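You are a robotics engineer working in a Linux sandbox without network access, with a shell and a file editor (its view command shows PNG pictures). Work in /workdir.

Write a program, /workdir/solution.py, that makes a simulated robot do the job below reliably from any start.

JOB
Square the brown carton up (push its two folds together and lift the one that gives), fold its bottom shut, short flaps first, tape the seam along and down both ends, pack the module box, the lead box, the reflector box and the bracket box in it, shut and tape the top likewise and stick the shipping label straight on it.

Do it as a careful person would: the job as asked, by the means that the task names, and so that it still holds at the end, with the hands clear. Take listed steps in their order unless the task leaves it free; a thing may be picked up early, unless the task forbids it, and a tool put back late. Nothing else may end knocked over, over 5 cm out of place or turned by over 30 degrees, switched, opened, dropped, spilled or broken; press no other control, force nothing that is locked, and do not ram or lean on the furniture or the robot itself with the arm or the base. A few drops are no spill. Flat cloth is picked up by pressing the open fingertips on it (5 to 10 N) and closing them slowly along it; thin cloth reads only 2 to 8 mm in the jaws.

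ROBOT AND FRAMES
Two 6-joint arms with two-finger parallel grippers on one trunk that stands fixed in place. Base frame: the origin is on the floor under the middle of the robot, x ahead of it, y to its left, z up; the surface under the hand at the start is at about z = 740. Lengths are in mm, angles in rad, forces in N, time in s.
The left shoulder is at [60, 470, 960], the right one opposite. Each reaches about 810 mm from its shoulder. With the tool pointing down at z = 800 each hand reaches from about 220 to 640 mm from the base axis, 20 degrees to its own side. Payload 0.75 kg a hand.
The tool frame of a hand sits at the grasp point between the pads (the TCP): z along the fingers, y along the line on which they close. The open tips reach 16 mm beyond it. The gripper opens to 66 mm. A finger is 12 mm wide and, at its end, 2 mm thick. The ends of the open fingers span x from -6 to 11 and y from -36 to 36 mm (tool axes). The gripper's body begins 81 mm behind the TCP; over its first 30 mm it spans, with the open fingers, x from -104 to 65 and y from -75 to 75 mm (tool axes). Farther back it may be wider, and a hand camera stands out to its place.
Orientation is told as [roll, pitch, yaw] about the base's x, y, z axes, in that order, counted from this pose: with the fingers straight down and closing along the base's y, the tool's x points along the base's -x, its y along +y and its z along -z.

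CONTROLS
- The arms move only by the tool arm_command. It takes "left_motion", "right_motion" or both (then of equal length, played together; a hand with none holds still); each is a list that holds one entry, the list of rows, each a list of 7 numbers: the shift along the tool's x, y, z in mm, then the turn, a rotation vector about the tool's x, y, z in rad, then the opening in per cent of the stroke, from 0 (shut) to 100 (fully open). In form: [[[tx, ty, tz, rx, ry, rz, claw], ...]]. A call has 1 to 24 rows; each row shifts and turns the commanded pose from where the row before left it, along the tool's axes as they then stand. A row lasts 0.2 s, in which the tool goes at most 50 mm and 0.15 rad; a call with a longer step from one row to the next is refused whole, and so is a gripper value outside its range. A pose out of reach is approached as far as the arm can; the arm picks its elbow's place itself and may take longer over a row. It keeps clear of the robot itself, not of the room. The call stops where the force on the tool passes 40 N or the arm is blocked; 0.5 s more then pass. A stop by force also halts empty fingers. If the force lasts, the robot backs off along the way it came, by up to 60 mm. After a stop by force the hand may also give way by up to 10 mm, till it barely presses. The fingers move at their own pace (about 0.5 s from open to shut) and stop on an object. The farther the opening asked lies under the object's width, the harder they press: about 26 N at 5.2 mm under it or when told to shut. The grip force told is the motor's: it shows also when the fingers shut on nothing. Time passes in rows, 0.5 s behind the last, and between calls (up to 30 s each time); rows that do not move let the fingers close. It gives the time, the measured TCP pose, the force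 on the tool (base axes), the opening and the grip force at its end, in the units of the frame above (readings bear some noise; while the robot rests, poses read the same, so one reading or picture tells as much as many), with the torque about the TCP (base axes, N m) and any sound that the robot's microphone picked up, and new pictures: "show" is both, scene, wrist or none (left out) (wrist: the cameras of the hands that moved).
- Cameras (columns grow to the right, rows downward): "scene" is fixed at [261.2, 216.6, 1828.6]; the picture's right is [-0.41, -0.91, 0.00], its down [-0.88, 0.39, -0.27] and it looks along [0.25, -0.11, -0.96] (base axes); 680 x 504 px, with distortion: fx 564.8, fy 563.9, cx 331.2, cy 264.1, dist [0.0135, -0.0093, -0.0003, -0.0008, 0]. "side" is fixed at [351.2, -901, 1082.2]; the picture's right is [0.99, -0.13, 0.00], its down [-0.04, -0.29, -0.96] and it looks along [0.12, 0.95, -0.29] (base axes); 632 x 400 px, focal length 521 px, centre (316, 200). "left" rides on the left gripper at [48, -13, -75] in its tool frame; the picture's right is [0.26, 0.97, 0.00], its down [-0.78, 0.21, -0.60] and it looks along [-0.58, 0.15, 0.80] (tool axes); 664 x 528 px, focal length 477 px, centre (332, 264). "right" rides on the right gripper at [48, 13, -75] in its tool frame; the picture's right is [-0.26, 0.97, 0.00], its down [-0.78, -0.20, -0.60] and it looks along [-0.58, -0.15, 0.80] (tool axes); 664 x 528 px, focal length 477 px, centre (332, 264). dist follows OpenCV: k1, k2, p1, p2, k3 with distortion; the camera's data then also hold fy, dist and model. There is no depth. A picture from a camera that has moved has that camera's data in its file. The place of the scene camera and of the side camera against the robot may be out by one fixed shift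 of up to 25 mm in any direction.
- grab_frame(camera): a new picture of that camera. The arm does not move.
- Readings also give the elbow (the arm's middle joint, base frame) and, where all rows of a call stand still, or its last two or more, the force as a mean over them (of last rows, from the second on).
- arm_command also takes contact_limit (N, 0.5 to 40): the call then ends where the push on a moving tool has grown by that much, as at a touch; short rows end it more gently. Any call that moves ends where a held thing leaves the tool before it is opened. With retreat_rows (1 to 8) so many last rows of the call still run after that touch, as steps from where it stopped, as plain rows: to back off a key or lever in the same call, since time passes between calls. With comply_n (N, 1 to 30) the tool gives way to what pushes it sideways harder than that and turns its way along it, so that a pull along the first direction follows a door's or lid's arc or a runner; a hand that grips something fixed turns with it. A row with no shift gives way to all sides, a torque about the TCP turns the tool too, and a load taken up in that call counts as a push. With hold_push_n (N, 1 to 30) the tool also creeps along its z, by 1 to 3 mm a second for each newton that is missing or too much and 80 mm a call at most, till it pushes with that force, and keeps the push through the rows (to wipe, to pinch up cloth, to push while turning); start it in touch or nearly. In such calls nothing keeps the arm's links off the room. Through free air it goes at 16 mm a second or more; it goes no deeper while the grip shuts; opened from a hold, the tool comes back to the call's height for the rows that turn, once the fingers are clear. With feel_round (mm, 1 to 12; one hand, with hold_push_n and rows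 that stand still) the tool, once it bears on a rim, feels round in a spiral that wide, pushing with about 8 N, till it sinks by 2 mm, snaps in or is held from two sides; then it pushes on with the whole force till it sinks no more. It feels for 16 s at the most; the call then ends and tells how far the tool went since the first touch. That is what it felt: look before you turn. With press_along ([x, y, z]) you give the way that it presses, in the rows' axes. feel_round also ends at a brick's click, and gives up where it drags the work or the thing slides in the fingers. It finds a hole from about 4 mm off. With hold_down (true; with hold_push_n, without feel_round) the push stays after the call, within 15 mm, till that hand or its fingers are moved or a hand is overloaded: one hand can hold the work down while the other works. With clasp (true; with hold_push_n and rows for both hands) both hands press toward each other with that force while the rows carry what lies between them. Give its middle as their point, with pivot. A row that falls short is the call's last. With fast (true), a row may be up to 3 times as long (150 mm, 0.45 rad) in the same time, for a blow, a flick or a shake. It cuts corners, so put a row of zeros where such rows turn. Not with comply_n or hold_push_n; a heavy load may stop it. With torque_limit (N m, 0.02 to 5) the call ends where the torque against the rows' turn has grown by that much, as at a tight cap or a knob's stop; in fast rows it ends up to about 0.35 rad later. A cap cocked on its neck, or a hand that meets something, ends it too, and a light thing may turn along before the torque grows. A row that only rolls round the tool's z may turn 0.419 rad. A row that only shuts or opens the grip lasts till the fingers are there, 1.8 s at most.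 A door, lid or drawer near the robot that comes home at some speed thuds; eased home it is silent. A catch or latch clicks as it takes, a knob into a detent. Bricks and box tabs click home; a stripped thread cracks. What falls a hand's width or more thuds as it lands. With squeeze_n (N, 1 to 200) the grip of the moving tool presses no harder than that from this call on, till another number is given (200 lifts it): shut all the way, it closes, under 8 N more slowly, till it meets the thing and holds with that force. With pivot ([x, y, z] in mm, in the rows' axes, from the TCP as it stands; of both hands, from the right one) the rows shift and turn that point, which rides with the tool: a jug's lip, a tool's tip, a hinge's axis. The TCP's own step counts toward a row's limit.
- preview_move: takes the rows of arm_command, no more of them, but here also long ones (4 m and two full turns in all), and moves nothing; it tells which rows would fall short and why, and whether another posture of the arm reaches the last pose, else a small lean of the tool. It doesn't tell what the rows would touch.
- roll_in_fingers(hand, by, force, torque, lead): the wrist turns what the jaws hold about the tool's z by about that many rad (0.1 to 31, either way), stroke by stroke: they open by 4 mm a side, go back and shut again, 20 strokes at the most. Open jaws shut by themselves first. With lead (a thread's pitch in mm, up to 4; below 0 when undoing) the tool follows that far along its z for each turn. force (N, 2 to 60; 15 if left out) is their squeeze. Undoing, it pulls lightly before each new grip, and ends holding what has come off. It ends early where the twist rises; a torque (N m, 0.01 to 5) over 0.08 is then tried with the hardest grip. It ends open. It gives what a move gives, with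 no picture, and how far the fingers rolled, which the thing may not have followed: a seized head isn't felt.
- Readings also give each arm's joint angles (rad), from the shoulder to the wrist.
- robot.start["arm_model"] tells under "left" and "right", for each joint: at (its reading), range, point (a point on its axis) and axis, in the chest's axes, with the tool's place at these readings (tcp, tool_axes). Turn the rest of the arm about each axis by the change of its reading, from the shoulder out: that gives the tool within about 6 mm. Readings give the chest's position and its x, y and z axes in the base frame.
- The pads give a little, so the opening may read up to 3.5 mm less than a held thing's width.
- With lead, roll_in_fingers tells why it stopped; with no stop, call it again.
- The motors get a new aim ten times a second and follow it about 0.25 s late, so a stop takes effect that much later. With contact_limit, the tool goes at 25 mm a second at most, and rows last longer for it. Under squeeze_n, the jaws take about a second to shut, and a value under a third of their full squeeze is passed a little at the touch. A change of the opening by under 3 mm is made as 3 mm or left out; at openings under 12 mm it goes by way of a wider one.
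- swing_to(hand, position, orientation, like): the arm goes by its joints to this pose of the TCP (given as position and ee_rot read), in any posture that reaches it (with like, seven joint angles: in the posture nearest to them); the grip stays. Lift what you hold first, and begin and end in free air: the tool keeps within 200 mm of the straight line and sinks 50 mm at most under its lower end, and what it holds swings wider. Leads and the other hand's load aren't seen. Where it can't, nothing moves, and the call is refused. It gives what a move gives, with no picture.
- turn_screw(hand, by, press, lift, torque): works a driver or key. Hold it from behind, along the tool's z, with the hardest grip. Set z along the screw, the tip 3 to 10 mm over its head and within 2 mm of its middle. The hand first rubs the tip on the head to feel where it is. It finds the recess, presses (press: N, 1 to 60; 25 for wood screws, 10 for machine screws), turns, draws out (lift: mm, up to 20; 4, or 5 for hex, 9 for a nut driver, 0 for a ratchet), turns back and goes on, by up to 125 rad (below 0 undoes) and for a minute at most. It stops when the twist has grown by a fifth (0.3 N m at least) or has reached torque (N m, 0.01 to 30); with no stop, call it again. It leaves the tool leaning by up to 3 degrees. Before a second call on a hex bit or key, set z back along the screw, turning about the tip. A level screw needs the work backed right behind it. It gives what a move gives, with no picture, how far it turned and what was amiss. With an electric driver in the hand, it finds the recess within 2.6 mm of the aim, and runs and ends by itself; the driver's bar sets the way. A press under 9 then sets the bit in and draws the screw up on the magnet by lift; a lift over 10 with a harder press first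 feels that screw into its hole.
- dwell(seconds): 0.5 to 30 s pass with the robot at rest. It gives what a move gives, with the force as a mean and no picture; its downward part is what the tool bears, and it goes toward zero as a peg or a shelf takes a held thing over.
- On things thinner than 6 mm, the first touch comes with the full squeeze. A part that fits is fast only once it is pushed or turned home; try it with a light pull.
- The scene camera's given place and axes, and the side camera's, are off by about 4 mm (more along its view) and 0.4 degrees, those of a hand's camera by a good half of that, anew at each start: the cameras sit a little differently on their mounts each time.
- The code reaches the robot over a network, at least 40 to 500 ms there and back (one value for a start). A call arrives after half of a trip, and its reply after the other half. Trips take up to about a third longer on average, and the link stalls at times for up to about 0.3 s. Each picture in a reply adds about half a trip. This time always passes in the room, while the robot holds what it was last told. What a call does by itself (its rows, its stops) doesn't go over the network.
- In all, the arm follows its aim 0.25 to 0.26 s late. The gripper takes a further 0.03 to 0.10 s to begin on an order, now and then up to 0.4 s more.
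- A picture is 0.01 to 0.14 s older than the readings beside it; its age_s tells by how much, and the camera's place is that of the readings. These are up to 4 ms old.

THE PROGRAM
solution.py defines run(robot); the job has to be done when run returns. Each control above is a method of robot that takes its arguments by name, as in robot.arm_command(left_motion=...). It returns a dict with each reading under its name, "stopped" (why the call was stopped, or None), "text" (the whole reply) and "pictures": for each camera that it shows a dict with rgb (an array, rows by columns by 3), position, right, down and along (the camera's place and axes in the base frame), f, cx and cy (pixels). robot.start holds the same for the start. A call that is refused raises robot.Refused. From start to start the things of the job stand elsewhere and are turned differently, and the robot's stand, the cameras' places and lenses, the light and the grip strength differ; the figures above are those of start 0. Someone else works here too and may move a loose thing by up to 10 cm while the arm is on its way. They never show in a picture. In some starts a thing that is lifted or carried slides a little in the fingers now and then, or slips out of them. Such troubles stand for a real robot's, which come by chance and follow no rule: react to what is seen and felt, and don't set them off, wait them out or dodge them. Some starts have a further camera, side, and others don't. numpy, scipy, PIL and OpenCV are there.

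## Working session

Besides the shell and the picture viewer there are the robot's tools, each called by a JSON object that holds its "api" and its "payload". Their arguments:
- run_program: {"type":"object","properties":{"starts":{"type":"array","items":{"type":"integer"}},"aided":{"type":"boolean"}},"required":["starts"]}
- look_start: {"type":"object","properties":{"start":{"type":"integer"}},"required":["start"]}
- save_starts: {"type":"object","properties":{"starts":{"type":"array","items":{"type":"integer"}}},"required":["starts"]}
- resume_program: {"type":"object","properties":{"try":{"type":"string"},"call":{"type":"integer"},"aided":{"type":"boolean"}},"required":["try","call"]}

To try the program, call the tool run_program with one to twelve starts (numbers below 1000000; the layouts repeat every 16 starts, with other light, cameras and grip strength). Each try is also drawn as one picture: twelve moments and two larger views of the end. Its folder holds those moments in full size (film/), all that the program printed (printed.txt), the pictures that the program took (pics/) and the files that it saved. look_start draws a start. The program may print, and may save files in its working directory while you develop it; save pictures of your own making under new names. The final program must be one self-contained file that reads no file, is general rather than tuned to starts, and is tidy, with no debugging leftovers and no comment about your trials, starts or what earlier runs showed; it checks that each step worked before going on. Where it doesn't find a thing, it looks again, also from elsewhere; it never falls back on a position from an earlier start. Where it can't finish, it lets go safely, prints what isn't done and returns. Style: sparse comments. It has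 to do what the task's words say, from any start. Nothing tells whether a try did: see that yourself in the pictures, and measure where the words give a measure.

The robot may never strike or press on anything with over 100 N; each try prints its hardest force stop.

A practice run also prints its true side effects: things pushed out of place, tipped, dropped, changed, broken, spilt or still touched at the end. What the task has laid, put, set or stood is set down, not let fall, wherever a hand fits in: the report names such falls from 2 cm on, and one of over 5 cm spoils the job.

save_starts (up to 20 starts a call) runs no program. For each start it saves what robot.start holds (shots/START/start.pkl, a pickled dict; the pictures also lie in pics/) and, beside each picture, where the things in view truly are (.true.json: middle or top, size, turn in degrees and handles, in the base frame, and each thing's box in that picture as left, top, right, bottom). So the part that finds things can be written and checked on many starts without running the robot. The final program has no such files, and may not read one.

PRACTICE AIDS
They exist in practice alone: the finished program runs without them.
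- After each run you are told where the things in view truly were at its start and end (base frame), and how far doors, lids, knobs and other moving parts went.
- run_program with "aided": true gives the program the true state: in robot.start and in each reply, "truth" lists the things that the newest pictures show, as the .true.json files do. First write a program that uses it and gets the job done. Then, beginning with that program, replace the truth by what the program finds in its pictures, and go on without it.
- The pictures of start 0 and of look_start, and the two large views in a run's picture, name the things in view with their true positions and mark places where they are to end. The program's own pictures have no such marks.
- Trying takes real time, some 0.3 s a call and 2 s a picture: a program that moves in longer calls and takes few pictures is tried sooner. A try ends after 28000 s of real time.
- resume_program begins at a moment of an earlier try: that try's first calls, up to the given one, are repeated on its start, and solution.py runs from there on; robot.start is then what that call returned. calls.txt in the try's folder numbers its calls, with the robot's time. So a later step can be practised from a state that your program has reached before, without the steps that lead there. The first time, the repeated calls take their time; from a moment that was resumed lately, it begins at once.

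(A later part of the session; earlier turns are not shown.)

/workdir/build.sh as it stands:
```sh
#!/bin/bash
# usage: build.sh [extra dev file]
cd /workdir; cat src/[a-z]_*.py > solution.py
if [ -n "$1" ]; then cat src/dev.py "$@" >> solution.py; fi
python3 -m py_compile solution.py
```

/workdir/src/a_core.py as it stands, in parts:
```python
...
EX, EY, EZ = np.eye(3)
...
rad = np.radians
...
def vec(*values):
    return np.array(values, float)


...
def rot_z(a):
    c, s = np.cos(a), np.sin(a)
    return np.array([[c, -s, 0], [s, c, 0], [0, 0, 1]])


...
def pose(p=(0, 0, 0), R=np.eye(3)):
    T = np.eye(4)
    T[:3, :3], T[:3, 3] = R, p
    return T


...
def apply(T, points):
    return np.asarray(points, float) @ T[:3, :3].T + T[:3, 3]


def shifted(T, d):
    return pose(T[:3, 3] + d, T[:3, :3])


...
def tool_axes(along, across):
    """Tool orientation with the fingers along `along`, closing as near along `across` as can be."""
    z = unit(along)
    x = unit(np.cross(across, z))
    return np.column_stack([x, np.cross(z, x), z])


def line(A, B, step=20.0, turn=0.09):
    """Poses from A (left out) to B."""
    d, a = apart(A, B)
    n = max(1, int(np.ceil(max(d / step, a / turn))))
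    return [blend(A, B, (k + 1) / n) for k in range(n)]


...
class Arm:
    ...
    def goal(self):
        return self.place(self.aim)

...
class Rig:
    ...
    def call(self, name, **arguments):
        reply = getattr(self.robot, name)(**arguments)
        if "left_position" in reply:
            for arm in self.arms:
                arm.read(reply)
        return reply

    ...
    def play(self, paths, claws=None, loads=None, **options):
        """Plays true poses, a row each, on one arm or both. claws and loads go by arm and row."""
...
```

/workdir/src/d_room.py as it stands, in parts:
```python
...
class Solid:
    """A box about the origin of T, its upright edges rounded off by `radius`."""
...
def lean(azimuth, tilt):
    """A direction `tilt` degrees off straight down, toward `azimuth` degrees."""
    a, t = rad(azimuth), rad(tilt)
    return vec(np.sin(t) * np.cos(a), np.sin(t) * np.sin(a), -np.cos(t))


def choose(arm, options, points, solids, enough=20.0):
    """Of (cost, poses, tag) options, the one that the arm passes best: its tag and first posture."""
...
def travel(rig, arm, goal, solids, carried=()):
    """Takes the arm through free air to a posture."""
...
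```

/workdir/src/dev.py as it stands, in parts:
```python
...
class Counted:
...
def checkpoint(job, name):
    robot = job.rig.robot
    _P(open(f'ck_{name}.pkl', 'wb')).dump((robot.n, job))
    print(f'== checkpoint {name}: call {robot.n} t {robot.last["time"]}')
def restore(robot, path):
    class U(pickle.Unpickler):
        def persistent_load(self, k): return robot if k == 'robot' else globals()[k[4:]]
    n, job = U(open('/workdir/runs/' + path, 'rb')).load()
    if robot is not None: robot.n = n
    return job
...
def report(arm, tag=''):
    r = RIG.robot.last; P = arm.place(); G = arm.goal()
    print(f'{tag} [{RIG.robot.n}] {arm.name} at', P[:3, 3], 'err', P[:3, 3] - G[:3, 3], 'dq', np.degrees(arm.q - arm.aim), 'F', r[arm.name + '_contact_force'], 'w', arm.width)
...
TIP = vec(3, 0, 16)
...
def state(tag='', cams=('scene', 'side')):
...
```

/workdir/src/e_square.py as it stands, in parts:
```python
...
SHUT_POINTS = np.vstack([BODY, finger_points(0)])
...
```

```bash
cd /workdir; cat src/d_room.py src/e_square.py src/dev.py
```

```text
# ---------------------------------------------------------------- room to move

class Solid:
    """A box about the origin of T, its upright edges rounded off by `radius`."""

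    def __init__(self, T, size, radius=0.0):
        self.T, self.size, self.radius = T, vec(*size), radius

    def distance(self, points):
        d = np.abs(apply(inv(self.T), points)) - self.size / 2
        flat = d[..., :2] + self.radius
        side = np.linalg.norm(np.maximum(flat, 0), axis=-1) + np.minimum(flat.max(-1), 0) - self.radius
        d = np.stack([side, d[..., 2]], -1)
        return np.linalg.norm(np.maximum(d, 0), axis=-1) + np.minimum(d.max(-1), 0)


def block(xs, ys, zs, spacing=22):
    axes = [np.linspace(a, b, 2 + int(abs(b - a) / spacing)) for a, b in (xs, ys, zs)]
    return np.stack(np.meshgrid(*axes), -1).reshape(-1, 3)


BODY = np.vstack([block((-21, 21), (-76, 76), (-98, -75)), block((24, 64), (-24, 24), (-92, -73)),
                  block((-108, -40), (-22, 22), (-136, -99)), block((-38, 30), (-25, 25), (-215, -110), 35)])
PLATE = Solid(pose((-20, 0, 808)), (400, 1300, 50))
TOP = Solid(pose((600, 0, TABLE - 50)), (1000, 3000, 100))
TIP = vec(3, 0, 16)


def finger_points(opening, beyond=0.0):
    """Points on both fingers, leaving out the last `beyond` mm."""
    points = []
    for back in np.linspace(beyond, 66, 6):
        t = back / 66
        for x in (-3 - 23 * t, 3, 9 + 18 * t):
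            for y in (opening / 2 + 8 * t, opening / 2 + 2.5 + 27 * t):
                points += [(x, y, 16 - back), (x, -y, 16 - back)]
    return np.array(points)


def room(poses, points, solids):
    """The least distance between the solids and these points of a tool at these poses."""
    P = np.vstack([apply(T, points) for T in poses])
    return min((solid.distance(P).min() for solid in solids), default=1e3)


def fingertip(frame, point, along, across, tip=TIP):
    """The tool pose that has its tip at a point of the frame."""
    R = tool_axes(along, across)
    return frame @ pose(vec(*point) - R @ tip, R)


def posture_for(arm, poses, near=None):
    """The posture at the first pose from which the arm passes through them all with most to spare."""
    best = (-1.0, None)
    for first in arm.postures(poses[0]):
        q, spare = first, 1.0
        for T in poses:
            last, q = q, arm.solve(T, q)
            if q is None:
                spare = -1.0
                break
            spare = min(spare, margin(q), 0.6 * (q[2] - 0.33), 0.7 - np.abs(q - last).max(),
                        0.1 + abs(q[4]))
        if near is not None:
            spare -= 0.01 * np.abs(first - near).sum()
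        if spare > best[0]:
            best = (spare, first)
    return best


def lean(azimuth, tilt):
    """A direction `tilt` degrees off straight down, toward `azimuth` degrees."""
    a, t = rad(azimuth), rad(tilt)
    return vec(np.sin(t) * np.cos(a), np.sin(t) * np.sin(a), -np.cos(t))


def choose(arm, options, points, solids, enough=20.0):
    """Of (cost, poses, tag) options, the one that the arm passes best: its tag and first posture."""
    ranked = []
    for cost, poses, tag in options:
        clear = min(room(poses, points, solids), room(poses, HAND_POINTS, [PLATE]))
        if clear > 4:
            ranked.append((cost + 2 * max(0.0, 1 - clear / enough) ** 2, poses, tag))
    best = None
    for cost, poses, tag in sorted(ranked, key=lambda option: option[0]):
        if best and cost > best[0]:
            break
        spare, q = posture_for(arm, poses[:1] + through(poses, 20, 0.15), arm.aim)
        cost += 3 * max(0.0, 1 - spare / 0.25) ** 2
        if spare > -0.02 and (best is None or cost < best[0]):
            best = (cost, tag, q)
    if best is None:
        raise Failed(f"the {arm.name} hand finds no way to get there")
    return best[1:]


HAND_POINTS = np.vstack([BODY, finger_points(STROKE)])
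ROLLER, BLADE, ROLL = vec(142, -50, 0), vec(130.5, -24.5, 0), vec(37, 9.5, 0)
HANDLE = vec(-88.5, -18, 0)


def gun_solids(T):
    return [Solid(T @ pose(ROLL), (106, 106, 58), 53), Solid(T @ pose(HANDLE), (130, 22, 34)),
            Solid(T @ pose(ROLLER), (24, 24, 54), 12), Solid(T @ pose((112, -22, 0), rot_z(-0.9)), (75, 28, 52))]


def arm_solids(arm):
    _, elbow, wrist, _ = arm.links(arm.aim)
    T = arm.goal()
    fore = pose((elbow + wrist) / 2, tool_axes(wrist - elbow, vec(0.3, 1, 0.1)))
    return [Solid(fore, (70, 70, FORE + 50), 30), Solid(T @ pose((0, 0, -25)), (54, arm.width + 56, 82)),
            Solid(T @ pose((0, 0, -86)), (44, 154, 26)), Solid(T @ pose((-22, 0, -105)), (176, 50, 68)),
            Solid(T @ pose((0, 0, -170)), (70, 70, 100), 20)]


def clearance(arm, q, points, solids):
    """The least room that the hand, what it carries and the forearm have in this posture."""
    _, elbow, wrist, R = arm.links(q + arm.zero)
    P = np.vstack([points @ R.T + wrist + HAND * R[:, 2], np.linspace(elbow, wrist, 7)])
    P = apply(arm.foot, P)
    least = np.min([solid.distance(P) for solid in solids], axis=0)
    return min(least[:-7].min(), least[-7:].min() - 38)


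def route(arm, goal, points, solids, want=28.0):
    """Postures that lead to `goal` by straight joint moves with room to spare, or None."""
    def tool(q):
        return arm.forward(q)[:3, 3]

    ends = [(tool(q), min(clearance(arm, q, points, solids), want) - 4) for q in (arm.aim, goal)]

    def free(a, b):
        n = 2 + int(np.abs((b - a) * (620, 620, 500, 200, 250, 110)).sum() / 35)
        for t in sorted(np.linspace(0, 1, n), key=lambda t: abs(t - 0.5)):
            q = a + t * (b - a)
            need = min([want] + [least + 0.15 * np.linalg.norm(tool(q) - p) for p, least in ends])
            if clearance(arm, q, points, solids) < need:
                return False
        return True

    def raised(q, up, back):
        T = shifted(arm.place(q) @ pose((0, 0, -back)), up * EZ)
        found = arm.solve(T, q)
        return found if found is not None and margin(found) > 0 and found[2] > 0.35 else None

    if free(arm.aim, goal):
        return [goal]
    lifts = [(60, 0), (0, 70), (120, 30), (60, 110), (200, 60), (280, 110)]
    outs = [arm.aim] + [q for q in (raised(arm.aim, *lift) for lift in lifts) if q is not None and free(arm.aim, q)]
    ins = [goal] + [q for q in (raised(goal, *lift) for lift in lifts) if q is not None and free(q, goal)]
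    pairs = sorted(((i, j) for i in range(len(outs)) for j in range(len(ins))), key=sum)
    for i, j in pairs[1:]:
        if free(outs[i], ins[j]):
            return [outs[i]] * (i > 0) + [ins[j]] * (j > 0) + [goal]
    rng = np.random.default_rng(0)
    for _ in range(250):
        a, b = outs[rng.integers(len(outs))], ins[rng.integers(len(ins))]
        via = a + rng.uniform(0.2, 0.8, 6) * (b - a) + rng.normal(0, 0.3, 6) - vec(0, 0.3, 0, 0, 0, 0)
        if margin(via) > 0.05 and via[2] > 0.4 and free(a, via) and free(via, b):
            return [a, via, b, goal]
    return None


def travel(rig, arm, goal, solids, carried=()):
    """Takes the arm through free air to a posture."""
    other = rig.right if arm is rig.left else rig.left
    points = np.vstack([BODY, finger_points(max(arm.width, arm.claw * STROKE / 100)), *carried])
    solids = [*solids, PLATE, TOP, *arm_solids(other)]
    way = route(arm, goal, points, solids) or route(arm, goal, points, solids, 12.0)
    if way is None:
        raise Failed(f"the {arm.name} arm finds no free way")
    for q in way:
        first = arm.aim
        n = int(np.ceil(np.abs((q - first) * (1, 1, 1, 0.6, 0.8, 0.3)).max() / 0.7 - 1e-3))
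        for k in range(1, n + 1):
            between = first + (q - first) * k / n
            if k < n and abs(between[4]) < 0.15:
                between[4] = np.copysign(0.15, between[4])
            if not rig.swing(arm, between) and not (k < n and np.allclose(arm.q, arm.aim, atol=0.1)):
                raise Failed(f"the {arm.name} arm cannot swing on")


# ---------------------------------------------------------------- squaring up

LEFT_FOLD, RIGHT_FOLD, RIM_X = LENGTH / 2, -LENGTH / 2 - WIDTH, HEIGHT / 2 + FLAP
SHUT_POINTS = np.vstack([BODY, finger_points(0)])


def press(rig, arm, force, point, rows=2):
    """Has the resting arm bear on what it touches; `force` is what that gives back."""
    rig.loads[arm.name] = [(np.asarray(force, float), point)]
    return rig.play({arm: [arm.goal()] * rows})


def tip_of(arm, point, frame=np.eye(4)):
    return apply(inv(frame) @ arm.place(), point)


def lower_finger(along, up, opening=STROKE):
    """Orientation and lower fingertip of a hand with one finger above the other."""
    return tool_axes(along, up * EZ), vec(3, -(opening / 2 + 1.3) * up, 16)


def held_at(frame, point, stance):
    R, tip = stance
    return frame @ pose(vec(*point) - R @ tip, R)


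def feel_table(rig, frame, spots):
    """The heights at which fingertips read when they rest on the table; spots: {arm: (x, y, stance)}."""
    for z, step in ((8, 12), (-3, 3)):
        rig.play({arm: line(arm.goal(), held_at(frame, (x, y, z), stance), step)
                  for arm, (x, y, stance) in spots.items()})
    rig.play({arm: [arm.goal()] * 2 for arm in spots},
             loads={arm: [[(4 * EZ, spot[2][1])]] * 2 for arm, spot in spots.items()})
    return [tip_of(arm, spot[2][1], frame)[2] for arm, spot in spots.items()]


def plan_fold_grip(job, arm, frames):
    y = LEFT_FOLD if arm.side > 0 else RIGHT_FOLD
    options = []
    for x in (-30, -60, 0, 30, -90):
        for tilt in (14, 5):
            for up in (1, -1):
                stance = lower_finger(lean(-90 * arm.side, tilt), up, 0)
                poses = [held_at(F, (x, y + arm.side * dy, z), stance) for F, dy, z in
                         [(frames[0], 14, 70), (frames[0], 14, 0), (frames[1], 8, 0), (frames[1], 8, 70)]]
                options.append((abs(x + 30) / 60 + (tilt < 10) * 0.3, poses, (x, y, stance)))
    return choose(arm, options, SHUT_POINTS, job.solids(), 12)


def slide_flat(job, frame, target):
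    """Takes the flat carton between the fingertips by its two folds and slides it."""
    rig = job.rig
    grips = {}
    for arm in rig.arms:
        grips[arm], q = plan_fold_grip(job, arm, (frame, target))
        rig.grip(arm, 0)
        travel(rig, arm, q, job.solids())
    heights = feel_table(rig, frame, {arm: (x, y + 14 * arm.side, s) for arm, (x, y, s) in grips.items()})

    def both(frames, out, up):
        return {arm: [held_at(F, (x, y + arm.side * out, z + up), s) for F in frames]
                for (arm, (x, y, s)), z in zip(grips.items(), heights)}

    def go(F, out, up, step):
        rig.play({arm: line(arm.goal(), path[0], step) for arm, path in both([F], out, up).items()})

    go(frame, 14, 1, 3)
    go(frame, -3, 1, 3)
    rig.play(both(line(frame, target, 6, 0.025), -3, 1))
    go(target, 10, 1, 4)
    go(target, 10, 60, 15)


def plan_pin(job, frame):
    options = []
    for azimuth in (0, -10, -20):
        for tilt in (50, 46):
            for up in (1, -1):
                wide, shut = lower_finger(lean(azimuth, tilt), up), lower_finger(lean(azimuth, 45), up, 0)
                poses = [held_at(frame, (x, -24, z), stance) for x, z, stance in
                         [(-136, 50, wide), (-136, 0, wide), (-118, 0, wide), (-132, 10, shut), (-112, 2, shut)]]
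                options.append(((50 - tilt - azimuth) / 20, poses, (wide, shut)))
    return choose(job.rig.left, options, HAND_POINTS, job.solids(), 10)


def swung(angle):
    """How far the right fold has gone when the walls stand at `angle` degrees."""
    return WIDTH * vec(0, np.cos(rad(2)) - np.cos(rad(angle)), np.sin(rad(angle)) - np.sin(rad(2)))


def plan_lift(job, frame):
    options = []
    for x in (-42, -20, -70, -100):
        for azimuth in (90, 75):
            for tilt in (42, 36, 30):
                for up in (1, -1):
                    stance = lower_finger(lean(azimuth, tilt), up)
                    spots = [vec(x, -268, 70), vec(x, -268, 0)] + [(x, -253, 0) + swung(a) for a in (2, 20, 45, 70, 105)]
                    cost = abs(x + 42) / 80 + abs(azimuth - 90) / 40 + (42 - tilt) / 12
                    options.append((cost, [held_at(frame, s, stance) for s in spots], (x, stance)))
    return choose(job.rig.right, options, HAND_POINTS, job.solids(), 12)


# ---- development harness
import os, pickle, time, json
np.set_printoptions(precision=1, suppress=True, linewidth=200)
class Counted:
    def __init__(self, robot):
        self._r = robot; self.n = 0; self.start = robot.start; self.Refused = robot.Refused; self.last = robot.start; self.truth = {}
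    def __getattr__(self, name):
        f = getattr(self._r, name)
        def g(**k):
            r = f(**k); self.n += 1
            if 'time' in r: self.last = r
            extra = [l for l in r.get('text', '').split('\n') if l and not l.startswith(('time', 'left_', 'right_', 'chest', 'stopped', 'picture')) and 'joints allow' not in l and 'stops so far' not in l]
            if extra and name != 'grab_frame': print(f'   #{self.n} {name}:', ' | '.join(extra)[:260])
            if r.get('pictures'):
                self.truth = {t['name'].replace('brown carton ', ''): t for t in r.get('truth', [])}
            return r
        return g
def _enc(o):
    if isinstance(o, (list, tuple)): return type(o)(_enc(v) for v in o)
    if isinstance(o, dict): return {k: _enc(v) for k, v in o.items()}
    return o
class _P(pickle.Pickler):
    def persistent_id(self, o):
        if isinstance(o, type) and globals().get(o.__name__) is o and o.__module__ == Counted.__module__: return 'cls:' + o.__name__
        if isinstance(o, Counted): return 'robot'
def checkpoint(job, name):
    robot = job.rig.robot
    _P(open(f'ck_{name}.pkl', 'wb')).dump((robot.n, job))
    print(f'== checkpoint {name}: call {robot.n} t {robot.last["time"]}')
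def restore(robot, path):
    class U(pickle.Unpickler):
        def persistent_load(self, k): return robot if k == 'robot' else globals()[k[4:]]
    n, job = U(open('/workdir/runs/' + path, 'rb')).load()
    if robot is not None: robot.n = n
    return job
class Bag: pass
def keep(name, obj): _P(open(name + '.pkl', 'wb')).dump((0, obj))
def best(arm, T, lim=0.05):
    qs = [q for q in arm.postures(T) if margin(q) > lim]
    return min(qs, key=lambda q: abs(q[3]) + 0.3 * abs(q[5])) if qs else None
def report(arm, tag=''):
    r = RIG.robot.last; P = arm.place(); G = arm.goal()
    print(f'{tag} [{RIG.robot.n}] {arm.name} at', P[:3, 3], 'err', P[:3, 3] - G[:3, 3], 'dq', np.degrees(arm.q - arm.aim), 'F', r[arm.name + '_contact_force'], 'w', arm.width)
def angles(tag=''):
    T = RIG.robot.truth
    print(tag, ' '.join(f"{''.join(w[0] for w in k.split())}={t['now']:.0f}" for k, t in sorted(T.items()) if 'now' in t), [(k, t['centre'], t['yaw'], t['tilt']) for k, t in T.items() if k in ('brown carton', 'red tape gun')])
def snap(*cams):
    tr = {}
    for c in cams or ('scene', 'side'):
        RIG.call('grab_frame', camera=c); tr.update(RIG.robot.truth)
    RIG.robot.truth = tr
def quiet_truth(): pass
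TIP = vec(3, 0, 16)
def tip_pose(F, p, along, across, tip=TIP):
    R = tool_axes(along, across)
    return F @ pose(vec(*p) - R @ tip, R)
def true_solids(off, skip=()):
    out = []
    for k, t in RIG.robot.truth.items():
        if k in skip or 'size' not in t or 'centre' not in t or k == 'brown carton': continue
        T = pose(vec(*t['centre']) + off, rot_z(rad(t['yaw'])))
        out += gun_solids(T) if 'gun' in k else [Solid(T, t['size'])]
    return out
def preview(arm, *poses):
    rows = []; told = arm.told; q = arm.aim
    for T in poses:
        q = arm.solve(T, q); N = arm.forward(q); D = inv(told) @ N; told = N
        rows.append([*D[:3, 3].tolist(), *to_rotvec(D[:3, :3]).tolist(), arm.claw])
    return RIG.robot._r.preview_move(**{arm.name + '_motion': [rows]})['text']
def stances(azs, tilts, rolls):
    for a in azs:
        for t in tilts:
            for r in rolls: yield lean(a, t), vec(np.cos(rad(r)), np.sin(rad(r)), 0)
def true_carton(T=None):
    """Frame (origin mid tube; x = flat frame X i.e. toward top, y left, z front->back) and wall angle from truth."""
    T = T or RIG.robot.truth
    th = [t['now'] if 'back' not in k else 180 - t['now'] for k, t in T.items() if k.endswith('wall')]
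    a = rad(th[0]) if th else np.pi / 2
    c, s = np.cos(a), np.sin(a)
    walls = dict(front=vec(0, 75 * c, -75 * s - 1.7), back=vec(0, -75 * c, 75 * s + 1.7), left=vec(0, 110 + 1.7 * s, 1.7 * c), right=vec(0, -110 - 1.7 * s, -1.7 * c))
    P, Q = [], []
    for k, t in T.items():
        w = k.split()
        if k == 'brown carton': P.append(walls['front']); Q.append(t['centre'])
        elif w[-1] == 'wall': P.append(walls[w[0]]); Q.append(t['centre'])
        elif w[-1] == 'flap': P.append(walls[w[0]] + EX * (50.5 if w[0] in ('front', 'back') else 46.5) * (1 if w[1] == 'top' else -1)); Q.append(t['pivot'])
    if len(P) < 3: return None, None
    P, Q = np.array(P), np.array(Q)
    R = Rotation.align_vectors(Q - Q.mean(0), P - P.mean(0))[0].as_matrix()
    return pose(Q.mean(0) - R @ P.mean(0), R), np.degrees(a)
def state(tag='', cams=('scene', 'side')):
    if cams: snap(*cams)
    T = RIG.robot.truth; C, th = true_carton()
    fl = ' '.join(f"{''.join(w[0] for w in k.split()[:2])}={t['now']:.0f}" for k, t in sorted(T.items()) if k.endswith('flap'))
    if C is None: print(tag, 'unseen', fl); return
    R = C[:3, :3]
    print(f'{tag} [{RIG.robot.n}] mid', C[:3, 3], 'axis', (100 * R[:, 0]).round().astype(int), f'yaw {np.degrees(np.arctan2(-R[0, 1], R[1, 1])):.0f} th {th:.0f}', fl)
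    return C, th
```

```bash
cd /workdir; for f in common e13 e15 e19 e17 e21 e22; do echo "#### $f"; cat tmp/$f.py; done; cat tmp/lib.py tmp/m.py tmp/dry.py
```

```text
#### common
class J:
    def solids(self): return self.S
def corner_pose(centre, psi, th, side, out, w=40, z=160, tilt=65):
    t = rad(th); A = vec(-75 * np.sin(t), 110 + 75 * np.cos(t), 0); az = th / 2 - 90
    b = vec(np.cos(rad(az)), np.sin(rad(az)), 0)
    p = A + b * (w / 2 / np.tan(t / 2) - 3.4 / np.sin(t / 2) - 2.5 - out) + z * EZ
    U = planar(*centre, rad(psi) + (0 if side > 0 else np.pi))
    return fingertip(U, p, lean(az, tilt), np.cross(b, EZ))
def flap_pose(U, side, a, out=0, r=56, tilt=32, up=1, half=111.7, z=173):
    t = rad(a); p = vec(0, half - r * np.sin(t) + (1.7 + out) * np.cos(t), z + r * np.cos(t) + (1.7 + out) * np.sin(t))
    R = tool_axes(lean(-90, tilt), up * EY)
    return held_at(U @ pose(R=rot_z(0 if side > 0 else np.pi)), p, (R, vec(3, 0, 16) + R.T @ vec(0, -np.cos(t), -np.sin(t)) * (0, 2.2, 0)))
#### e13
class J:
    def solids(self): return self.S
def locate_flat(rig, arm, frame, solids):
    q = survey_postures(arm, frame, 8)
    q = min(q, key=lambda q: np.abs(q - arm.aim).sum())
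    travel(rig, arm, q, solids); rig.call('dwell', seconds=0.5)
    view = rig.look(arm)
    P, found, n = match_flat(view, frame, (80, 50, 30, 16, 8, 6))
    def moved(v): return nudged(frame, vec(v[0], v[1], 0, 0, 0, v[2] / 100))
    fit = least_squares(lambda v: ((view.project(apply(moved(v), P)) - found) * n).sum(1), np.zeros(3), loss='soft_l1')
    print('located', fit.x, np.sqrt(np.mean(fit.fun ** 2)))
    return moved(fit.x)
def run(robot):
    global RIG
    robot = Counted(robot); old = restore(robot, '008_start13/ck_cal.pkl'); RIG = rig = old.rig
    job = J(); job.rig = rig; F = job.frame = old.frame
    L, R = rig.left, rig.right
    snap('scene', 'side'); job.off = F[:3, 3] - vec(425, 55, 740); job.S = true_solids(job.off)
    G = shifted(F, vec(35, 15, 0)); slide_flat(job, F, G); rig.grip(L, 66); rig.grip(R, 66); park(rig, R)
    F = job.frame = locate_flat(rig, L, G, job.S); snap('scene'); angles()
    checkpoint(job, 'slid')
    (pin, deep), ql = plan_pin(job, F); (x, lift), qr = plan_lift(job, F); print(pin[0][:, 2], pin[1], x, lift[0][:, 2], lift[1])

    travel(rig, L, ql, job.S); travel(rig, R, qr, job.S)
    zl, zr = feel_table(rig, F, {L: (-138, -24, pin), R: (x, -268, lift)}); print('table', zl, zr)
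    rig.move(R, held_at(F, (x, -266, zr + 1), lift), held_at(F, (x, -254, zr + 0.5), lift), step=3); seat = tip_of(R, lift[1], F); print(seat)
    rig.move(L, held_at(F, (-138, -24, zl + 8), pin), held_at(F, (-133, -24, zl + 6.5), pin), step=4); rig.settle(L, within=0.8); print(tip_of(L, pin[1], F))
    rig.move(L, held_at(F, (-119, -24, zl + 5), pin), step=3); print(tip_of(L, pin[1], F))
    rig.move(L, held_at(F, (-119, -24, zl + 1), pin), step=2); press(rig, L, 12 * EZ, pin[1]); print(tip_of(L, pin[1], F)); snap('left', 'side'); angles()
    def arc(a, extra=0): return held_at(F, seat + swung(a) + (0, extra, 0), lift)
    rig.play({R: [arc(a, min(1, a / 6)) for a in np.arange(3, 17.1, 1)]}); snap('side', 'left'); angles('stage 1'); report(R); report(L)
    rig.play({R: [arc(a, 1) for a in np.arange(15, 5.9, -3)]}); snap('side'); angles('lowered')
    rig.loads['left'] = (); rig.move(L, L.goal() @ pose((0, 0, -65)), step=12); rig.grip(L, 0); snap('side'); angles('unpinned')
    rig.move(L, held_at(F, (-138, -24, zl + 8), deep), step=8); rig.settle(L); snap('left')
    rig.move(L, held_at(F, (-116, -24, zl + 6), deep), held_at(F, (-116, -24, zl + 1), deep), step=3); press(rig, L, 12 * EZ, deep[1]); print(tip_of(L, deep[1], F)); snap('left', 'side'); angles('deep')
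    job.x, job.lift, job.seat = x, lift, seat
    checkpoint(job, 'deep')
    for a, b in [(6, 30), (30, 60), (60, 90)]:
        rig.play({R: [arc(t, np.interp(t, [6, 30], [1, 3])) for t in np.arange(a + 2, b + .1, 2)]}); snap('side'); angles(f'push {b}'); report(R); report(L)
    checkpoint(job, 'ninety')
    for a, b in [(90, 60), (60, 110), (110, 70)]:
        rig.play({R: [arc(p, 3) for p in np.linspace(a, b, 2 + abs(a - b) // 4)[1:]]}); snap('side'); angles(f'to {b}')
#### e15
class J:
    def solids(self): return self.S
def lifter(a, d=13):
    t, s = rad(a), rad(max(a, 42))
    return vec(0, -110 - 150 * np.cos(t) + d * np.cos(s), max(0, 150 * np.sin(t) - d * np.sin(s)))
def run(robot):
    global RIG
    robot = Counted(robot); job = restore(robot, '030_start13/ck_slid.pkl'); RIG = rig = job.rig
    F = job.frame; L, R = rig.left, rig.right
    job.S += gun_solids(pose(vec(454, -310, 769) + job.off))
    def st(t): return lower_finger(lean(0, t), 1, 0)[0], vec(3, -2.25, 16)
    pin = st(30)
    ql = posture_for(L, [held_at(F, (-136, -24, 50), pin), held_at(F, (-126, -24, 0), pin), held_at(F, (-120, -24, 0), st(45))])[1]
    x = -105; lift = lower_finger(lean(90, 42), 1)
    def arc(a, z=0): return held_at(F, lifter(a) + (x, 0, z), lift)
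    P = [held_at(F, (x, -268, 70), lift)] + [arc(a) for a in range(2, 110, 10)]
    sp, qr = posture_for(R, P); print(sp, room(P, HAND_POINTS, job.S))
    rig.grip(L, 0)
    travel(rig, L, ql, job.S); travel(rig, R, qr, job.S)
    zl, zr = feel_table(rig, F, {L: (-138, -24, pin), R: (x, -268, lift)}); print('table', zl, zr)
    rig.move(L, held_at(F, (-138, -24, zl + 8), pin), held_at(F, (-135, -24, zl + 6), pin), step=4); rig.settle(L, within=0.8)
    rig.move(L, held_at(F, (-125, -24, zl + 5.5), pin), step=2); print(tip_of(L, pin[1], F))
    rig.move(L, held_at(F, (-123.5, -24, zl + 2), pin), step=1.5); press(rig, L, 14 * EZ, pin[1]); print(tip_of(L, pin[1], F))
    rig.move(R, held_at(F, (x, -266, zr + 0.5), lift), arc(2, zr), step=2); print(tip_of(R, lift[1], F)); snap('left', 'side'); angles()
    rig.play({R: [arc(a, zr) for a in np.arange(3, 15.1, 1)]}); snap('side', 'left'); angles('stage 1'); report(R); print(tip_of(L, pin[1], F))
    job.x, job.lift, job.zr, job.pin, job.zl = x, lift, zr, pin, zl
    checkpoint(job, 'one')
    rig.move(L, held_at(F, (-112, -24, zl + 2), st(36)), held_at(F, (-110, -24, zl + 2), st(45)), step=2, turn=0.03); print(tip_of(L, pin[1], F)); snap('side', 'left'); angles('deep')
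    for a, b in [(15, 30), (30, 60), (60, 90)]:
        rig.play({R: [arc(t, zr) for t in np.arange(a + 1, b + .1, 2)]}); snap('side'); angles(f'push {b}'); report(R); print(tip_of(L, pin[1], F))
    checkpoint(job, 'ninety')
    for a, b in [(90, 60), (60, 104), (104, 70)]:
        rig.play({R: [arc(p, zr) for p in np.linspace(a, b, 2 + abs(a - b) // 4)[1:]]}); snap('side'); angles(f'to {b}')
#### e19
class J:
    def solids(self): return self.S
def lifter(a, d=13):
    t, s = rad(a), rad(max(a, 42))
    return vec(0, -110 - 150 * np.cos(t) + d * np.cos(s), max(0, 150 * np.sin(t) - d * np.sin(s)))
def run(robot):
    global RIG
    robot = Counted(robot); job = restore(robot, '033_start13/ck_one.pkl'); RIG = rig = job.rig
    F = job.frame; L, R = rig.left, rig.right; zl = job.zl
    def st(t): return lower_finger(lean(0, t), 1, 0)[0], vec(3, -2.25, 16)
    def arc(a, d=13): return held_at(F, lifter(a, d) + (job.x, 0, job.zr), job.lift)
    def tip(): return tip_of(L, job.pin[1], F)
    rig.play({R: [arc(a) for a in range(16, 25, 1)]}); state(f'24 {tip()}', ('side',))
    rig.loads['left'] = [(9 * EZ, job.pin[1])]
    rig.move(L, held_at(F, (-122, -24, zl + 2), st(47)), step=2, turn=0.03); state(f'rolled {tip()}', ('side',))
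    rig.play({R: [arc(a) for a in range(26, 113, 3)]}); state(f'112 {tip()}', ('side',))
    rig.play({R: [arc(a) for a in range(106, 62, -6)]})
    rig.loads['left'] = (); H = L.goal()
    rig.move(L, shifted(H, vec(0, 0, 8)), step=4); state(f'up {tip()}', ('side',)); rig.move(L, shifted(H, vec(-15, 0, 14)), step=8); state(f'unpinned {tip()}', ('side',))
    keep('x', 0); checkpoint(job, 'unpinned')
#### e17
class J:
    def solids(self): return self.S
def lifter(a, d=13):
    t, s = rad(a), rad(max(a, 42))
    return vec(0, -110 - 150 * np.cos(t) + d * np.cos(s), max(0, 150 * np.sin(t) - d * np.sin(s)))
def run(robot):
    global RIG
    robot = Counted(robot); job = restore(robot, '041_start13/ck_unpinned.pkl'); RIG = rig = job.rig
    F = job.frame; L, R = rig.left, rig.right
    def arc(a, d=13): return held_at(F, lifter(a, d) + (job.x, 0, job.zr), job.lift)
    rig.play({R: [arc(a) for a in range(60, 40, -5)] })
    rig.move(R, shifted(R.goal(), vec(0, -45, -5)), shifted(R.goal(), vec(0, -90, 90)), step=15)
    rig.move(L, shifted(L.goal(), vec(-12, 0, 20)), shifted(L.goal(), vec(-12, 0, 150)), step=20); rig.grip(L, 66)
    park(rig, R); state('released')
    th = rad(46); back = F @ pose((0, -150 * np.cos(th), 150 * np.sin(th) + 3))
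    tube = [Solid(F @ pose((0, -50, 55)), (253, 330, 110))]
    S = F @ pose((-40, -40, 128.5), rot_y(np.pi / 2)) @ pose((0, 50, -55))
    opts = []
    for az in (-10, -20, -30):
        for up in (1, -1):
            G = pose((-106, 20, 0), tool_axes(lean(az, 90), up * EZ)); g = inv(F) @ back @ G
            A = nudged(back @ G, np.r_[0, 0, 0, F[:3, 1] * rad(12)]); P = [A @ pose((0, 0, -50)), A] + [shifted(blend(F @ pose((0, -50, 55)), S @ pose((0, -50, 55)), t) @ pose((0, 50, -55)), (20 * np.sin(np.pi * t) ** .5 + 45 * np.sin(np.pi * t)) * EZ) @ g for t in np.linspace(0, 1, 13)[2:-1]] + [S @ g]
            if 0: print(az, up, posture_for(L, P)[0], room(P, HAND_POINTS, job.S + [PLATE, TOP]), room(P, HAND_POINTS, [PLATE]))
            opts.append((abs(az + 30) / 40, P, P))
    P, q = choose(L, opts, HAND_POINTS, job.S + [TOP])
    travel(rig, L, q, job.S + tube); rig.move(L, P[1], step=15); snap('side', 'left'); print('width', rig.grip(L, 0)); state('pinched')
    rig.move(L, *P[2:], step=15, turn=0.08); state('stood'); rig.grip(L, 50); rig.move(L, L.goal() @ pose((0, 0, -80))); rig.grip(L, 66)
    park(rig, L); state()
    job.stood = S
    checkpoint(job, 'stood')
#### e21
class J:
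    def solids(self): return self.S
def corner_pose(centre, psi, th, side, out, w=40, z=160, tilt=65):
    t = rad(th); A = vec(-75 * np.sin(t), 110 + 75 * np.cos(t), 0); az = th / 2 - 90
    b = vec(np.cos(rad(az)), np.sin(rad(az)), 0)
    p = A + b * (w / 2 / np.tan(t / 2) - 3.4 / np.sin(t / 2) - 2.5 - out) + z * EZ
    U = planar(*centre, rad(psi) + (0 if side > 0 else np.pi))
    return fingertip(U, p, lean(az, tilt), np.cross(b, EZ))
def flap_pose(U, side, a, out=0, r=56, tilt=32, up=1, half=111.7, z=173):
    t = rad(a); p = vec(0, half - r * np.sin(t) + (1.7 + out) * np.cos(t), z + r * np.cos(t) + (1.7 + out) * np.sin(t))
    R = tool_axes(lean(-90, tilt), up * EY)
    return held_at(U @ pose(R=rot_z(0 if side > 0 else np.pi)), p, (R, vec(3, 0, 16) + R.T @ vec(0, -np.cos(t), -np.sin(t)) * (0, 2.2, 0)))
def run(robot):
    global RIG
    robot = Counted(robot); job = restore(robot, '042_start13/ck_stood.pkl'); RIG = rig = job.rig
    L, R = rig.left, rig.right
    c0 = vec(411, 18) + job.off[:2]; c1 = vec(400, 0)
    def where(th): return c0 + (c1 - c0) * np.clip((th - 58) / 40, 0, 1), np.interp(th, [58, 127], [-1, -30])
    tube = [Solid(planar(*c0, 0) @ pose((0, 0, 127)), (140, 310, 254))]
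    for arm in rig.arms:
        P = [corner_pose(*where(58), 58, arm.side, 50)] + [corner_pose(*where(t), t, arm.side, 0) for t in range(58, 130, 10)]
        rig.grip(arm, 40); travel(rig, arm, posture_for(arm, P)[1], job.S + tube)
    def go(path): rig.play({a: through([a.goal()] + [corner_pose(c, psi, t, a.side, out) for c, psi, t, out in path], 99, 9) for a in rig.arms})
    go([(*where(58), 58, o) for o in range(42, -1, -7)])
    go([(*where(t), t, 0) for t in np.linspace(61, 128, 20)] + [(c1, -30, 128, 0)] * 2); state('128', ('side',))
    go([(c1, -30 + (128 - t) * 0.2, t, 0) for t in range(124, 83, -4)] + [(c1, -21, 84, 20)]); C, th = state('rest')
    U = job.U = planar(*(C[:2, 3] + job.off[:2]), np.arctan2(-C[0, 1], C[1, 1]))
    tube = [Solid(U @ pose((0, 0, 127)), (160, 230, 254))]
    go([(c1, -21, 84, 50)])
    ups = {}
    for arm in rig.arms:
        ups[arm], q = choose(arm, [(0, [flap_pose(U, arm.side, 0, 25, up=up)] + [flap_pose(U, arm.side, a, up=up) for a in range(0, 121, 15)], up) for up in (1, -1)], SHUT_POINTS, job.S)
        rig.grip(arm, 0); travel(rig, arm, q, job.S + tube)
    job.ups = [ups[L], ups[R]]
    checkpoint(job, 'square')
    def fold(path): rig.play({a: [flap_pose(U, a.side, t, out, up=ups[a]) for t, out in path] for a in rig.arms})
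    fold([(0, o) for o in (18, 12, 6, 2, 0)] + [(t, 0) for t in range(4, 46, 4)]); state('45', ('side',)); report(L); report(R)
    at = 45
    for top in (90, 115):
        fold([(t, 0) for t in range(at, top + 1, 5)]); state(f'{top}', ('side', 'scene')); report(L); report(R)
        at = top - 70; fold([(t, 0) for t in range(top, at, -7)]); state('rest', ('side',)); rig.call('dwell', seconds=20); state('rest 20', ('side',))
#### e22
def run(robot):
    global RIG
    robot = Counted(robot); job = restore(robot, '044_start13/ck_square.pkl'); RIG = rig = job.rig
    L, R = rig.left, rig.right; U = job.U; ups = dict(zip(rig.arms, job.ups))
    def fold(path): rig.play({a: [flap_pose(U, a.side, t, out, up=ups[a], tilt=np.interp(t, [90, 150], [32, 12]), r=np.interp(t, [90, 150], [56, 50])) for t, out in path] for a in rig.arms})
    fold([(0, o) for o in (18, 12, 6, 2, 0)]); at = 0
    for top, wait in ((100, 0), (100, 30), (125, 0), (140, 0), (140, 0), (140, 30)):
        fold([(t, 0) for t in range(at, top + 1, 5)])
        if wait: rig.call('dwell', seconds=wait)
        state(f'{top} {wait}', ('side',) if wait or top < 140 else ('side', 'left', 'scene'))
        at = 40; fold([(t, 0) for t in range(top, at, -10)]); state('   rest', ('side',))
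    snap('scene', 'left')
    checkpoint(job, 'short')
import glob
for _f in sorted(glob.glob('/workdir/src/[a-z]_*.py')) + ['/workdir/src/dev.py']: exec(compile(open(_f).read(), _f, 'exec'))
def bgr(a): return np.clip(a, 0, 255).astype(np.uint8)[..., ::-1].copy()
def show(ims, cols, sc=1):
    ims=[cv2.resize(i,None,fx=sc,fy=sc,interpolation=cv2.INTER_AREA) for i in ims]
    H=max(i.shape[0] for i in ims); W=max(i.shape[1] for i in ims)
    ims=[cv2.copyMakeBorder(i,0,H-i.shape[0],0,W-i.shape[1],0) for i in ims]
    while len(ims)%cols: ims.append(np.zeros_like(ims[0]))
    cv2.imwrite('/workdir/tmp/m.png',np.vstack([np.hstack(ims[i:i+cols]) for i in range(0,len(ims),cols)]))
import sys, cv2, numpy as np, glob
# usage: m.py cols scale files...
cols=int(sys.argv[1]); sc=float(sys.argv[2]); fs=sys.argv[3:]
ims=[]
for f in fs:
    crop=None
    if ':' in f: f,c=f.split(':'); crop=[int(v) for v in c.split(',')]
    im=cv2.imread(f)
    if crop: im=im[crop[1]:crop[3],crop[0]:crop[2]]
    im=cv2.resize(im,None,fx=sc,fy=sc,interpolation=cv2.INTER_AREA if sc<1 else cv2.INTER_CUBIC)
    cv2.putText(im,f.split('/')[-1][:-4],(3,14),0,0.5,(0,255,255),1)
    ims.append(im)
H=max(i.shape[0] for i in ims); W=max(i.shape[1] for i in ims)
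ims=[cv2.copyMakeBorder(i,0,H-i.shape[0],0,W-i.shape[1],0) for i in ims]
while len(ims)%cols: ims.append(np.zeros_like(ims[0]))
cv2.imwrite('/workdir/tmp/m.png',np.vstack([np.hstack(ims[i:i+cols]) for i in range(0,len(ims),cols)]))
# kinematic dry run of solution.py (no pictures): catches planning errors
import runpy, sys, os, pickle, numpy as np
os.chdir('/tmp')
G = runpy.run_path('/workdir/solution.py'); G = G['run'].__globals__
class Fake:
    class Refused(Exception): pass
    def __init__(s): s.start = pickle.load(open('/workdir/shots/13/start.pkl', 'rb')); s.t = 0
    def reply(s, **k):
        r = dict(time=s.t, stopped=None, text='', pictures={}, truth=[])
        rig = G['RIG']
        for a in rig.arms:
            T = a.forward(a.aim); r[a.name + '_position'] = T[:3, 3]; r[a.name + '_ee_rot'] = G['Rotation'].from_matrix(T[:3, :3] @ G['DOWN']).as_euler('xyz'); r[a.name + '_joint angles'] = np.insert(a.aim, 2, 0); r[a.name + '_gripper_width'] = max(a.claw * .66, float(os.environ.get('W', 0))); r[a.name + '_contact_force'] = r[a.name + '_ft_torque'] = [0, 0, 0]
        s.t += 1
        return r
    arm_command = swing_to = dwell = grab_frame = reply
for _n in ('locate_flat',):
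    if _n in G: G[_n] = lambda rig, arm, frame, *a: frame
G['checkpoint'] = lambda *a: None
G['state'] = lambda *a: (G['planar'](400, 0, -.4), 90)
G['keep'] = lambda *a: None
if len(sys.argv) < 2: G['report'] = G['angles'] = lambda *a: None
G['run'](Fake())
print('dry ok')
```

```bash
cd /workdir; ls runs/045_start13/pics; cat runs/045_start13/printed.txt; python3 tmp/m.py 2 1 $(ls runs/045_start13/pics/*scene.png | tail -1) $(ls runs/045_start13/pics/*left.png | tail -1) $(ls runs/045_start13/pics/*side.png | tail -1) start0/pics/000_scene.png
```

```text
202_side.json
202_side.png
205_side.json
205_side.png
209_side.json
209_side.png
211_side.json
211_side.png
213_side.json
213_side.png
215_side.json
215_side.png
218_side.json
218_side.png
219_left.json
219_left.png
220_scene.json
220_scene.png
222_side.json
222_side.png
224_side.json
224_side.png
225_left.json
225_left.png
226_scene.json
226_scene.png
228_side.json
228_side.png
232_side.json
232_side.png
234_side.json
234_side.png
235_scene.json
235_scene.png
236_left.json
236_left.png
100 0 [163] mid [400.    2.3 866.3] axis [   0    0 -100] yaw -22 th 87 bb=-1 fb=-0 lb=93 lt=-1 rb=97 rt=0
   rest [165] mid [399.8   2.  866.3] axis [   0    0 -100] yaw -22 th 87 bb=-1 fb=-0 lb=50 lt=-1 rb=51 rt=0
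100 30 [168] mid [400.1   2.  866.3] axis [   0    0 -100] yaw -22 th 87 bb=-2 fb=-1 lb=97 lt=-1 rb=99 rt=0
   rest [170] mid [400.    2.4 866.3] axis [   0    0 -100] yaw -22 th 87 bb=-2 fb=-1 lb=57 lt=-1 rb=59 rt=0
125 0 [172] mid [400.1   2.4 866.3] axis [   0    0 -100] yaw -22 th 87 bb=-1 fb=-1 lb=117 lt=-1 rb=120 rt=0
   rest [174] mid [400.3   2.2 866.3] axis [   0    0 -100] yaw -22 th 87 bb=-1 fb=-1 lb=64 lt=-1 rb=65 rt=0
140 0 [178] mid [400.1   2.5 866.3] axis [   0    0 -100] yaw -22 th 87 bb=-1 fb=-1 ft=1 lb=131 lt=-1 rb=136 rt=0
   rest [180] mid [400.1   2.5 866.3] axis [   0    0 -100] yaw -22 th 87 bb=-1 bt=0 fb=-1 lb=72 rb=74 rt=0
140 0 [184] mid [400.1   2.5 866.3] axis [   0    0 -100] yaw -22 th 88 bb=-1 fb=-1 ft=1 lb=130 rb=136 rt=0
   rest [186] mid [400.    2.4 866.3] axis [   0    0 -100] yaw -22 th 87 bb=-1 fb=-1 ft=1 lb=74 rb=78 rt=0
140 30 [189] mid [401.    2.  866.3] axis [   0    0 -100] yaw -22 th 87 bb=-1 fb=-1 ft=1 lb=132 rb=137 rt=0
   rest [191] mid [401.    2.  866.3] axis [   0    0 -100] yaw -22 th 87 bb=-1 fb=-1 ft=1 lb=80 rb=83 rt=0
== checkpoint short: call 193 t 327.5
```

View /workdir/tmp/m.png

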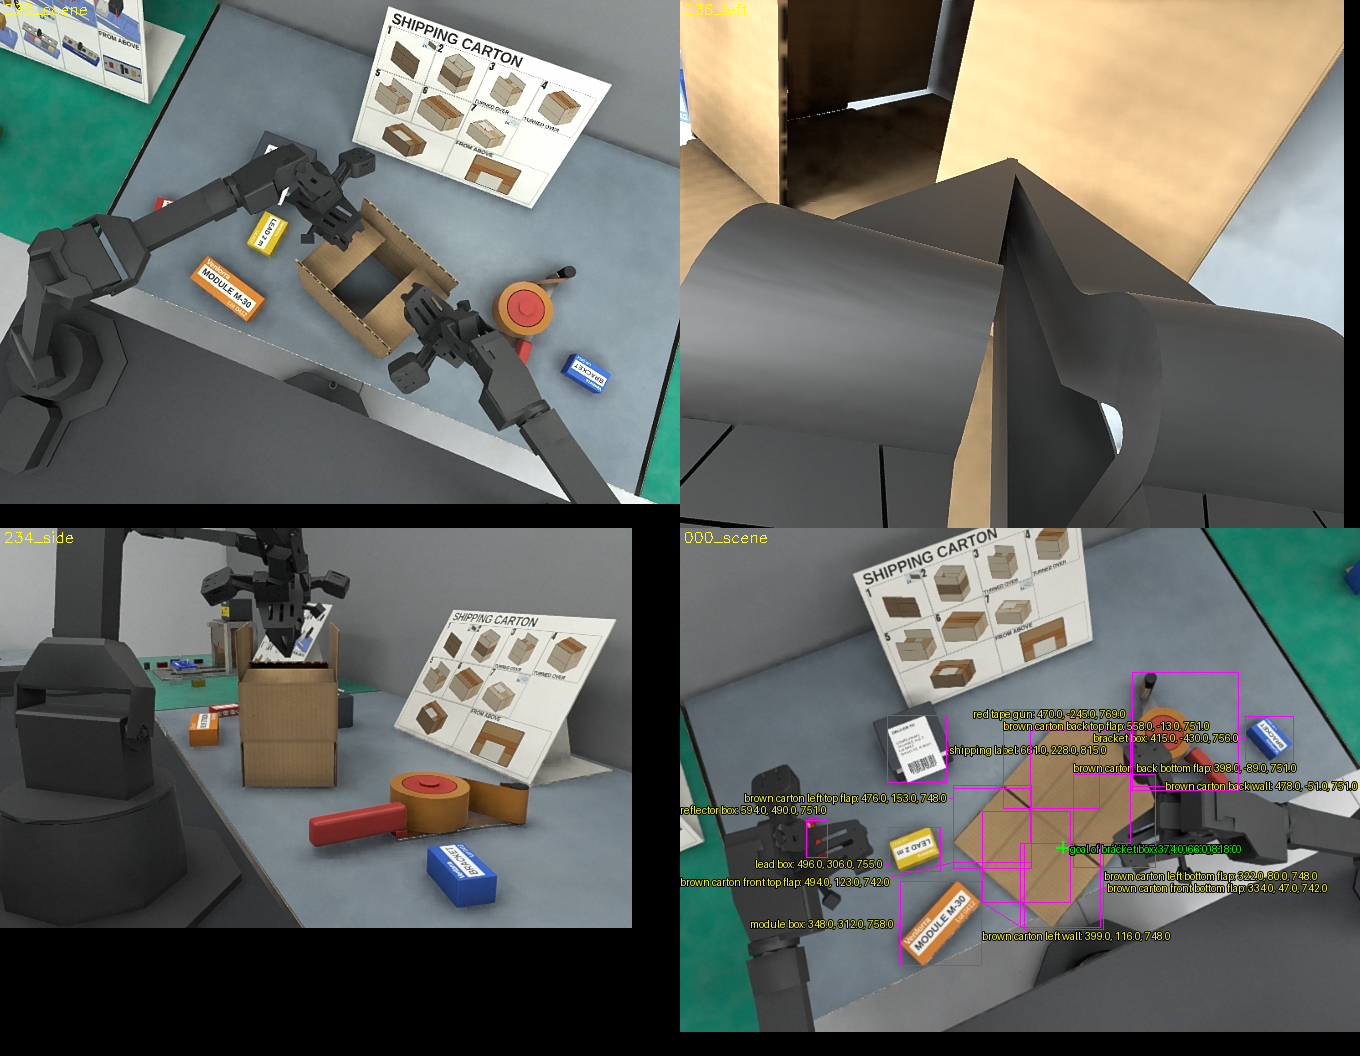

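```bash
cd /workdir; cat >> tmp/common.py <<'EOF'
def push_pose(U, inward, half, z, a, R, out=0, r=56, along=0):
    """Shut tips on the outer face of the flap that folds toward azimuth `inward` (in U)."""
    W = U @ pose(R=rot_z(rad(inward))); t = rad(a)
    n = W[:3, :3] @ vec(-np.cos(t), 0, np.sin(t))
    p = apply(W, (-half + r * np.sin(t), along, z + r * np.cos(t))) + n * (1.7 + out + np.abs(n @ R)[:2] @ (6, 2.25))
    return pose(p - R @ TIP, R)
def axes_for(az, tilt, roll):
    d = lean(az, tilt)
    return tool_axes(d, np.cross(EZ, vec(np.cos(rad(az)), np.sin(rad(az)), 0))) @ rot_z(rad(roll))
EOF
cat > tmp/e23.py <<'EOF'
def run(robot):
    global RIG
    robot = Counted(robot); job = restore(robot, '045_start13/ck_short.pkl'); RIG = rig = job.rig
    L, R = rig.left, rig.right; U = job.U
    rig.play({a: line(a.goal(), shifted(a.goal(), vec(0, 30 * a.side, 90))) for a in rig.arms})
    tube = [Solid(U @ pose((0, 0, 127)), (160, 230, 254))]
    inw = {L: 0, R: 180}; Rs = {}
    def P(arm, a, Rm, out=0): return push_pose(U, inw[arm], 76.7, 177, a, Rm, out)
    for arm, azs in ((R, (110, 100)), (L, (-70, -60))):
        opts = []
        for az in azs:
            for roll in (0, 180, 45, -45, 135, -135):
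                Rm = axes_for(az, 45, roll)
                opts.append((abs(np.sin(rad(roll))) + abs(az - azs[0]) / 30, [P(arm, 0, Rm, 25)] + [P(arm, a, Rm) for a in range(0, 91, 15)], (Rm, az, roll)))
        (Rs[arm], *tag), q = choose(arm, opts, SHUT_POINTS, job.S); print(arm.name, tag)
        travel(rig, arm, q, job.S + tube)
    def fold(path): rig.play({a: [P(a, t, Rs[a], out) for t, out in path] for a in rig.arms})
    fold([(0, o) for o in (18, 12, 6, 2, 0)]); at = 0
    for top in (20, 40, 60, 90):
        fold([(t, 0) for t in range(at, top + 1, 4)] + [(top, 0)]); state(f'{top}', ('side', 'scene')); at = top; report(L); report(R)
    job.Rs = [Rs[L], Rs[R]]; checkpoint(job, 'long')
    fold([(t, 0) for t in range(90, 20, -8)]); state('rest', ('side', 'scene'))
    fold([(t, 0) for t in range(20, 95, 6)]); rig.call('dwell', seconds=30); rig.call('dwell', seconds=30); rig.call('dwell', seconds=30); state('held', ('side', 'scene'))
    fold([(t, 0) for t in range(90, 20, -8)]); state('rest', ('side', 'scene'))
EOF
./build.sh tmp/common.py tmp/e23.py && python3 tmp/dry.py
```

```text
right [100, 0]
left [-70, 0]
dry ok
```

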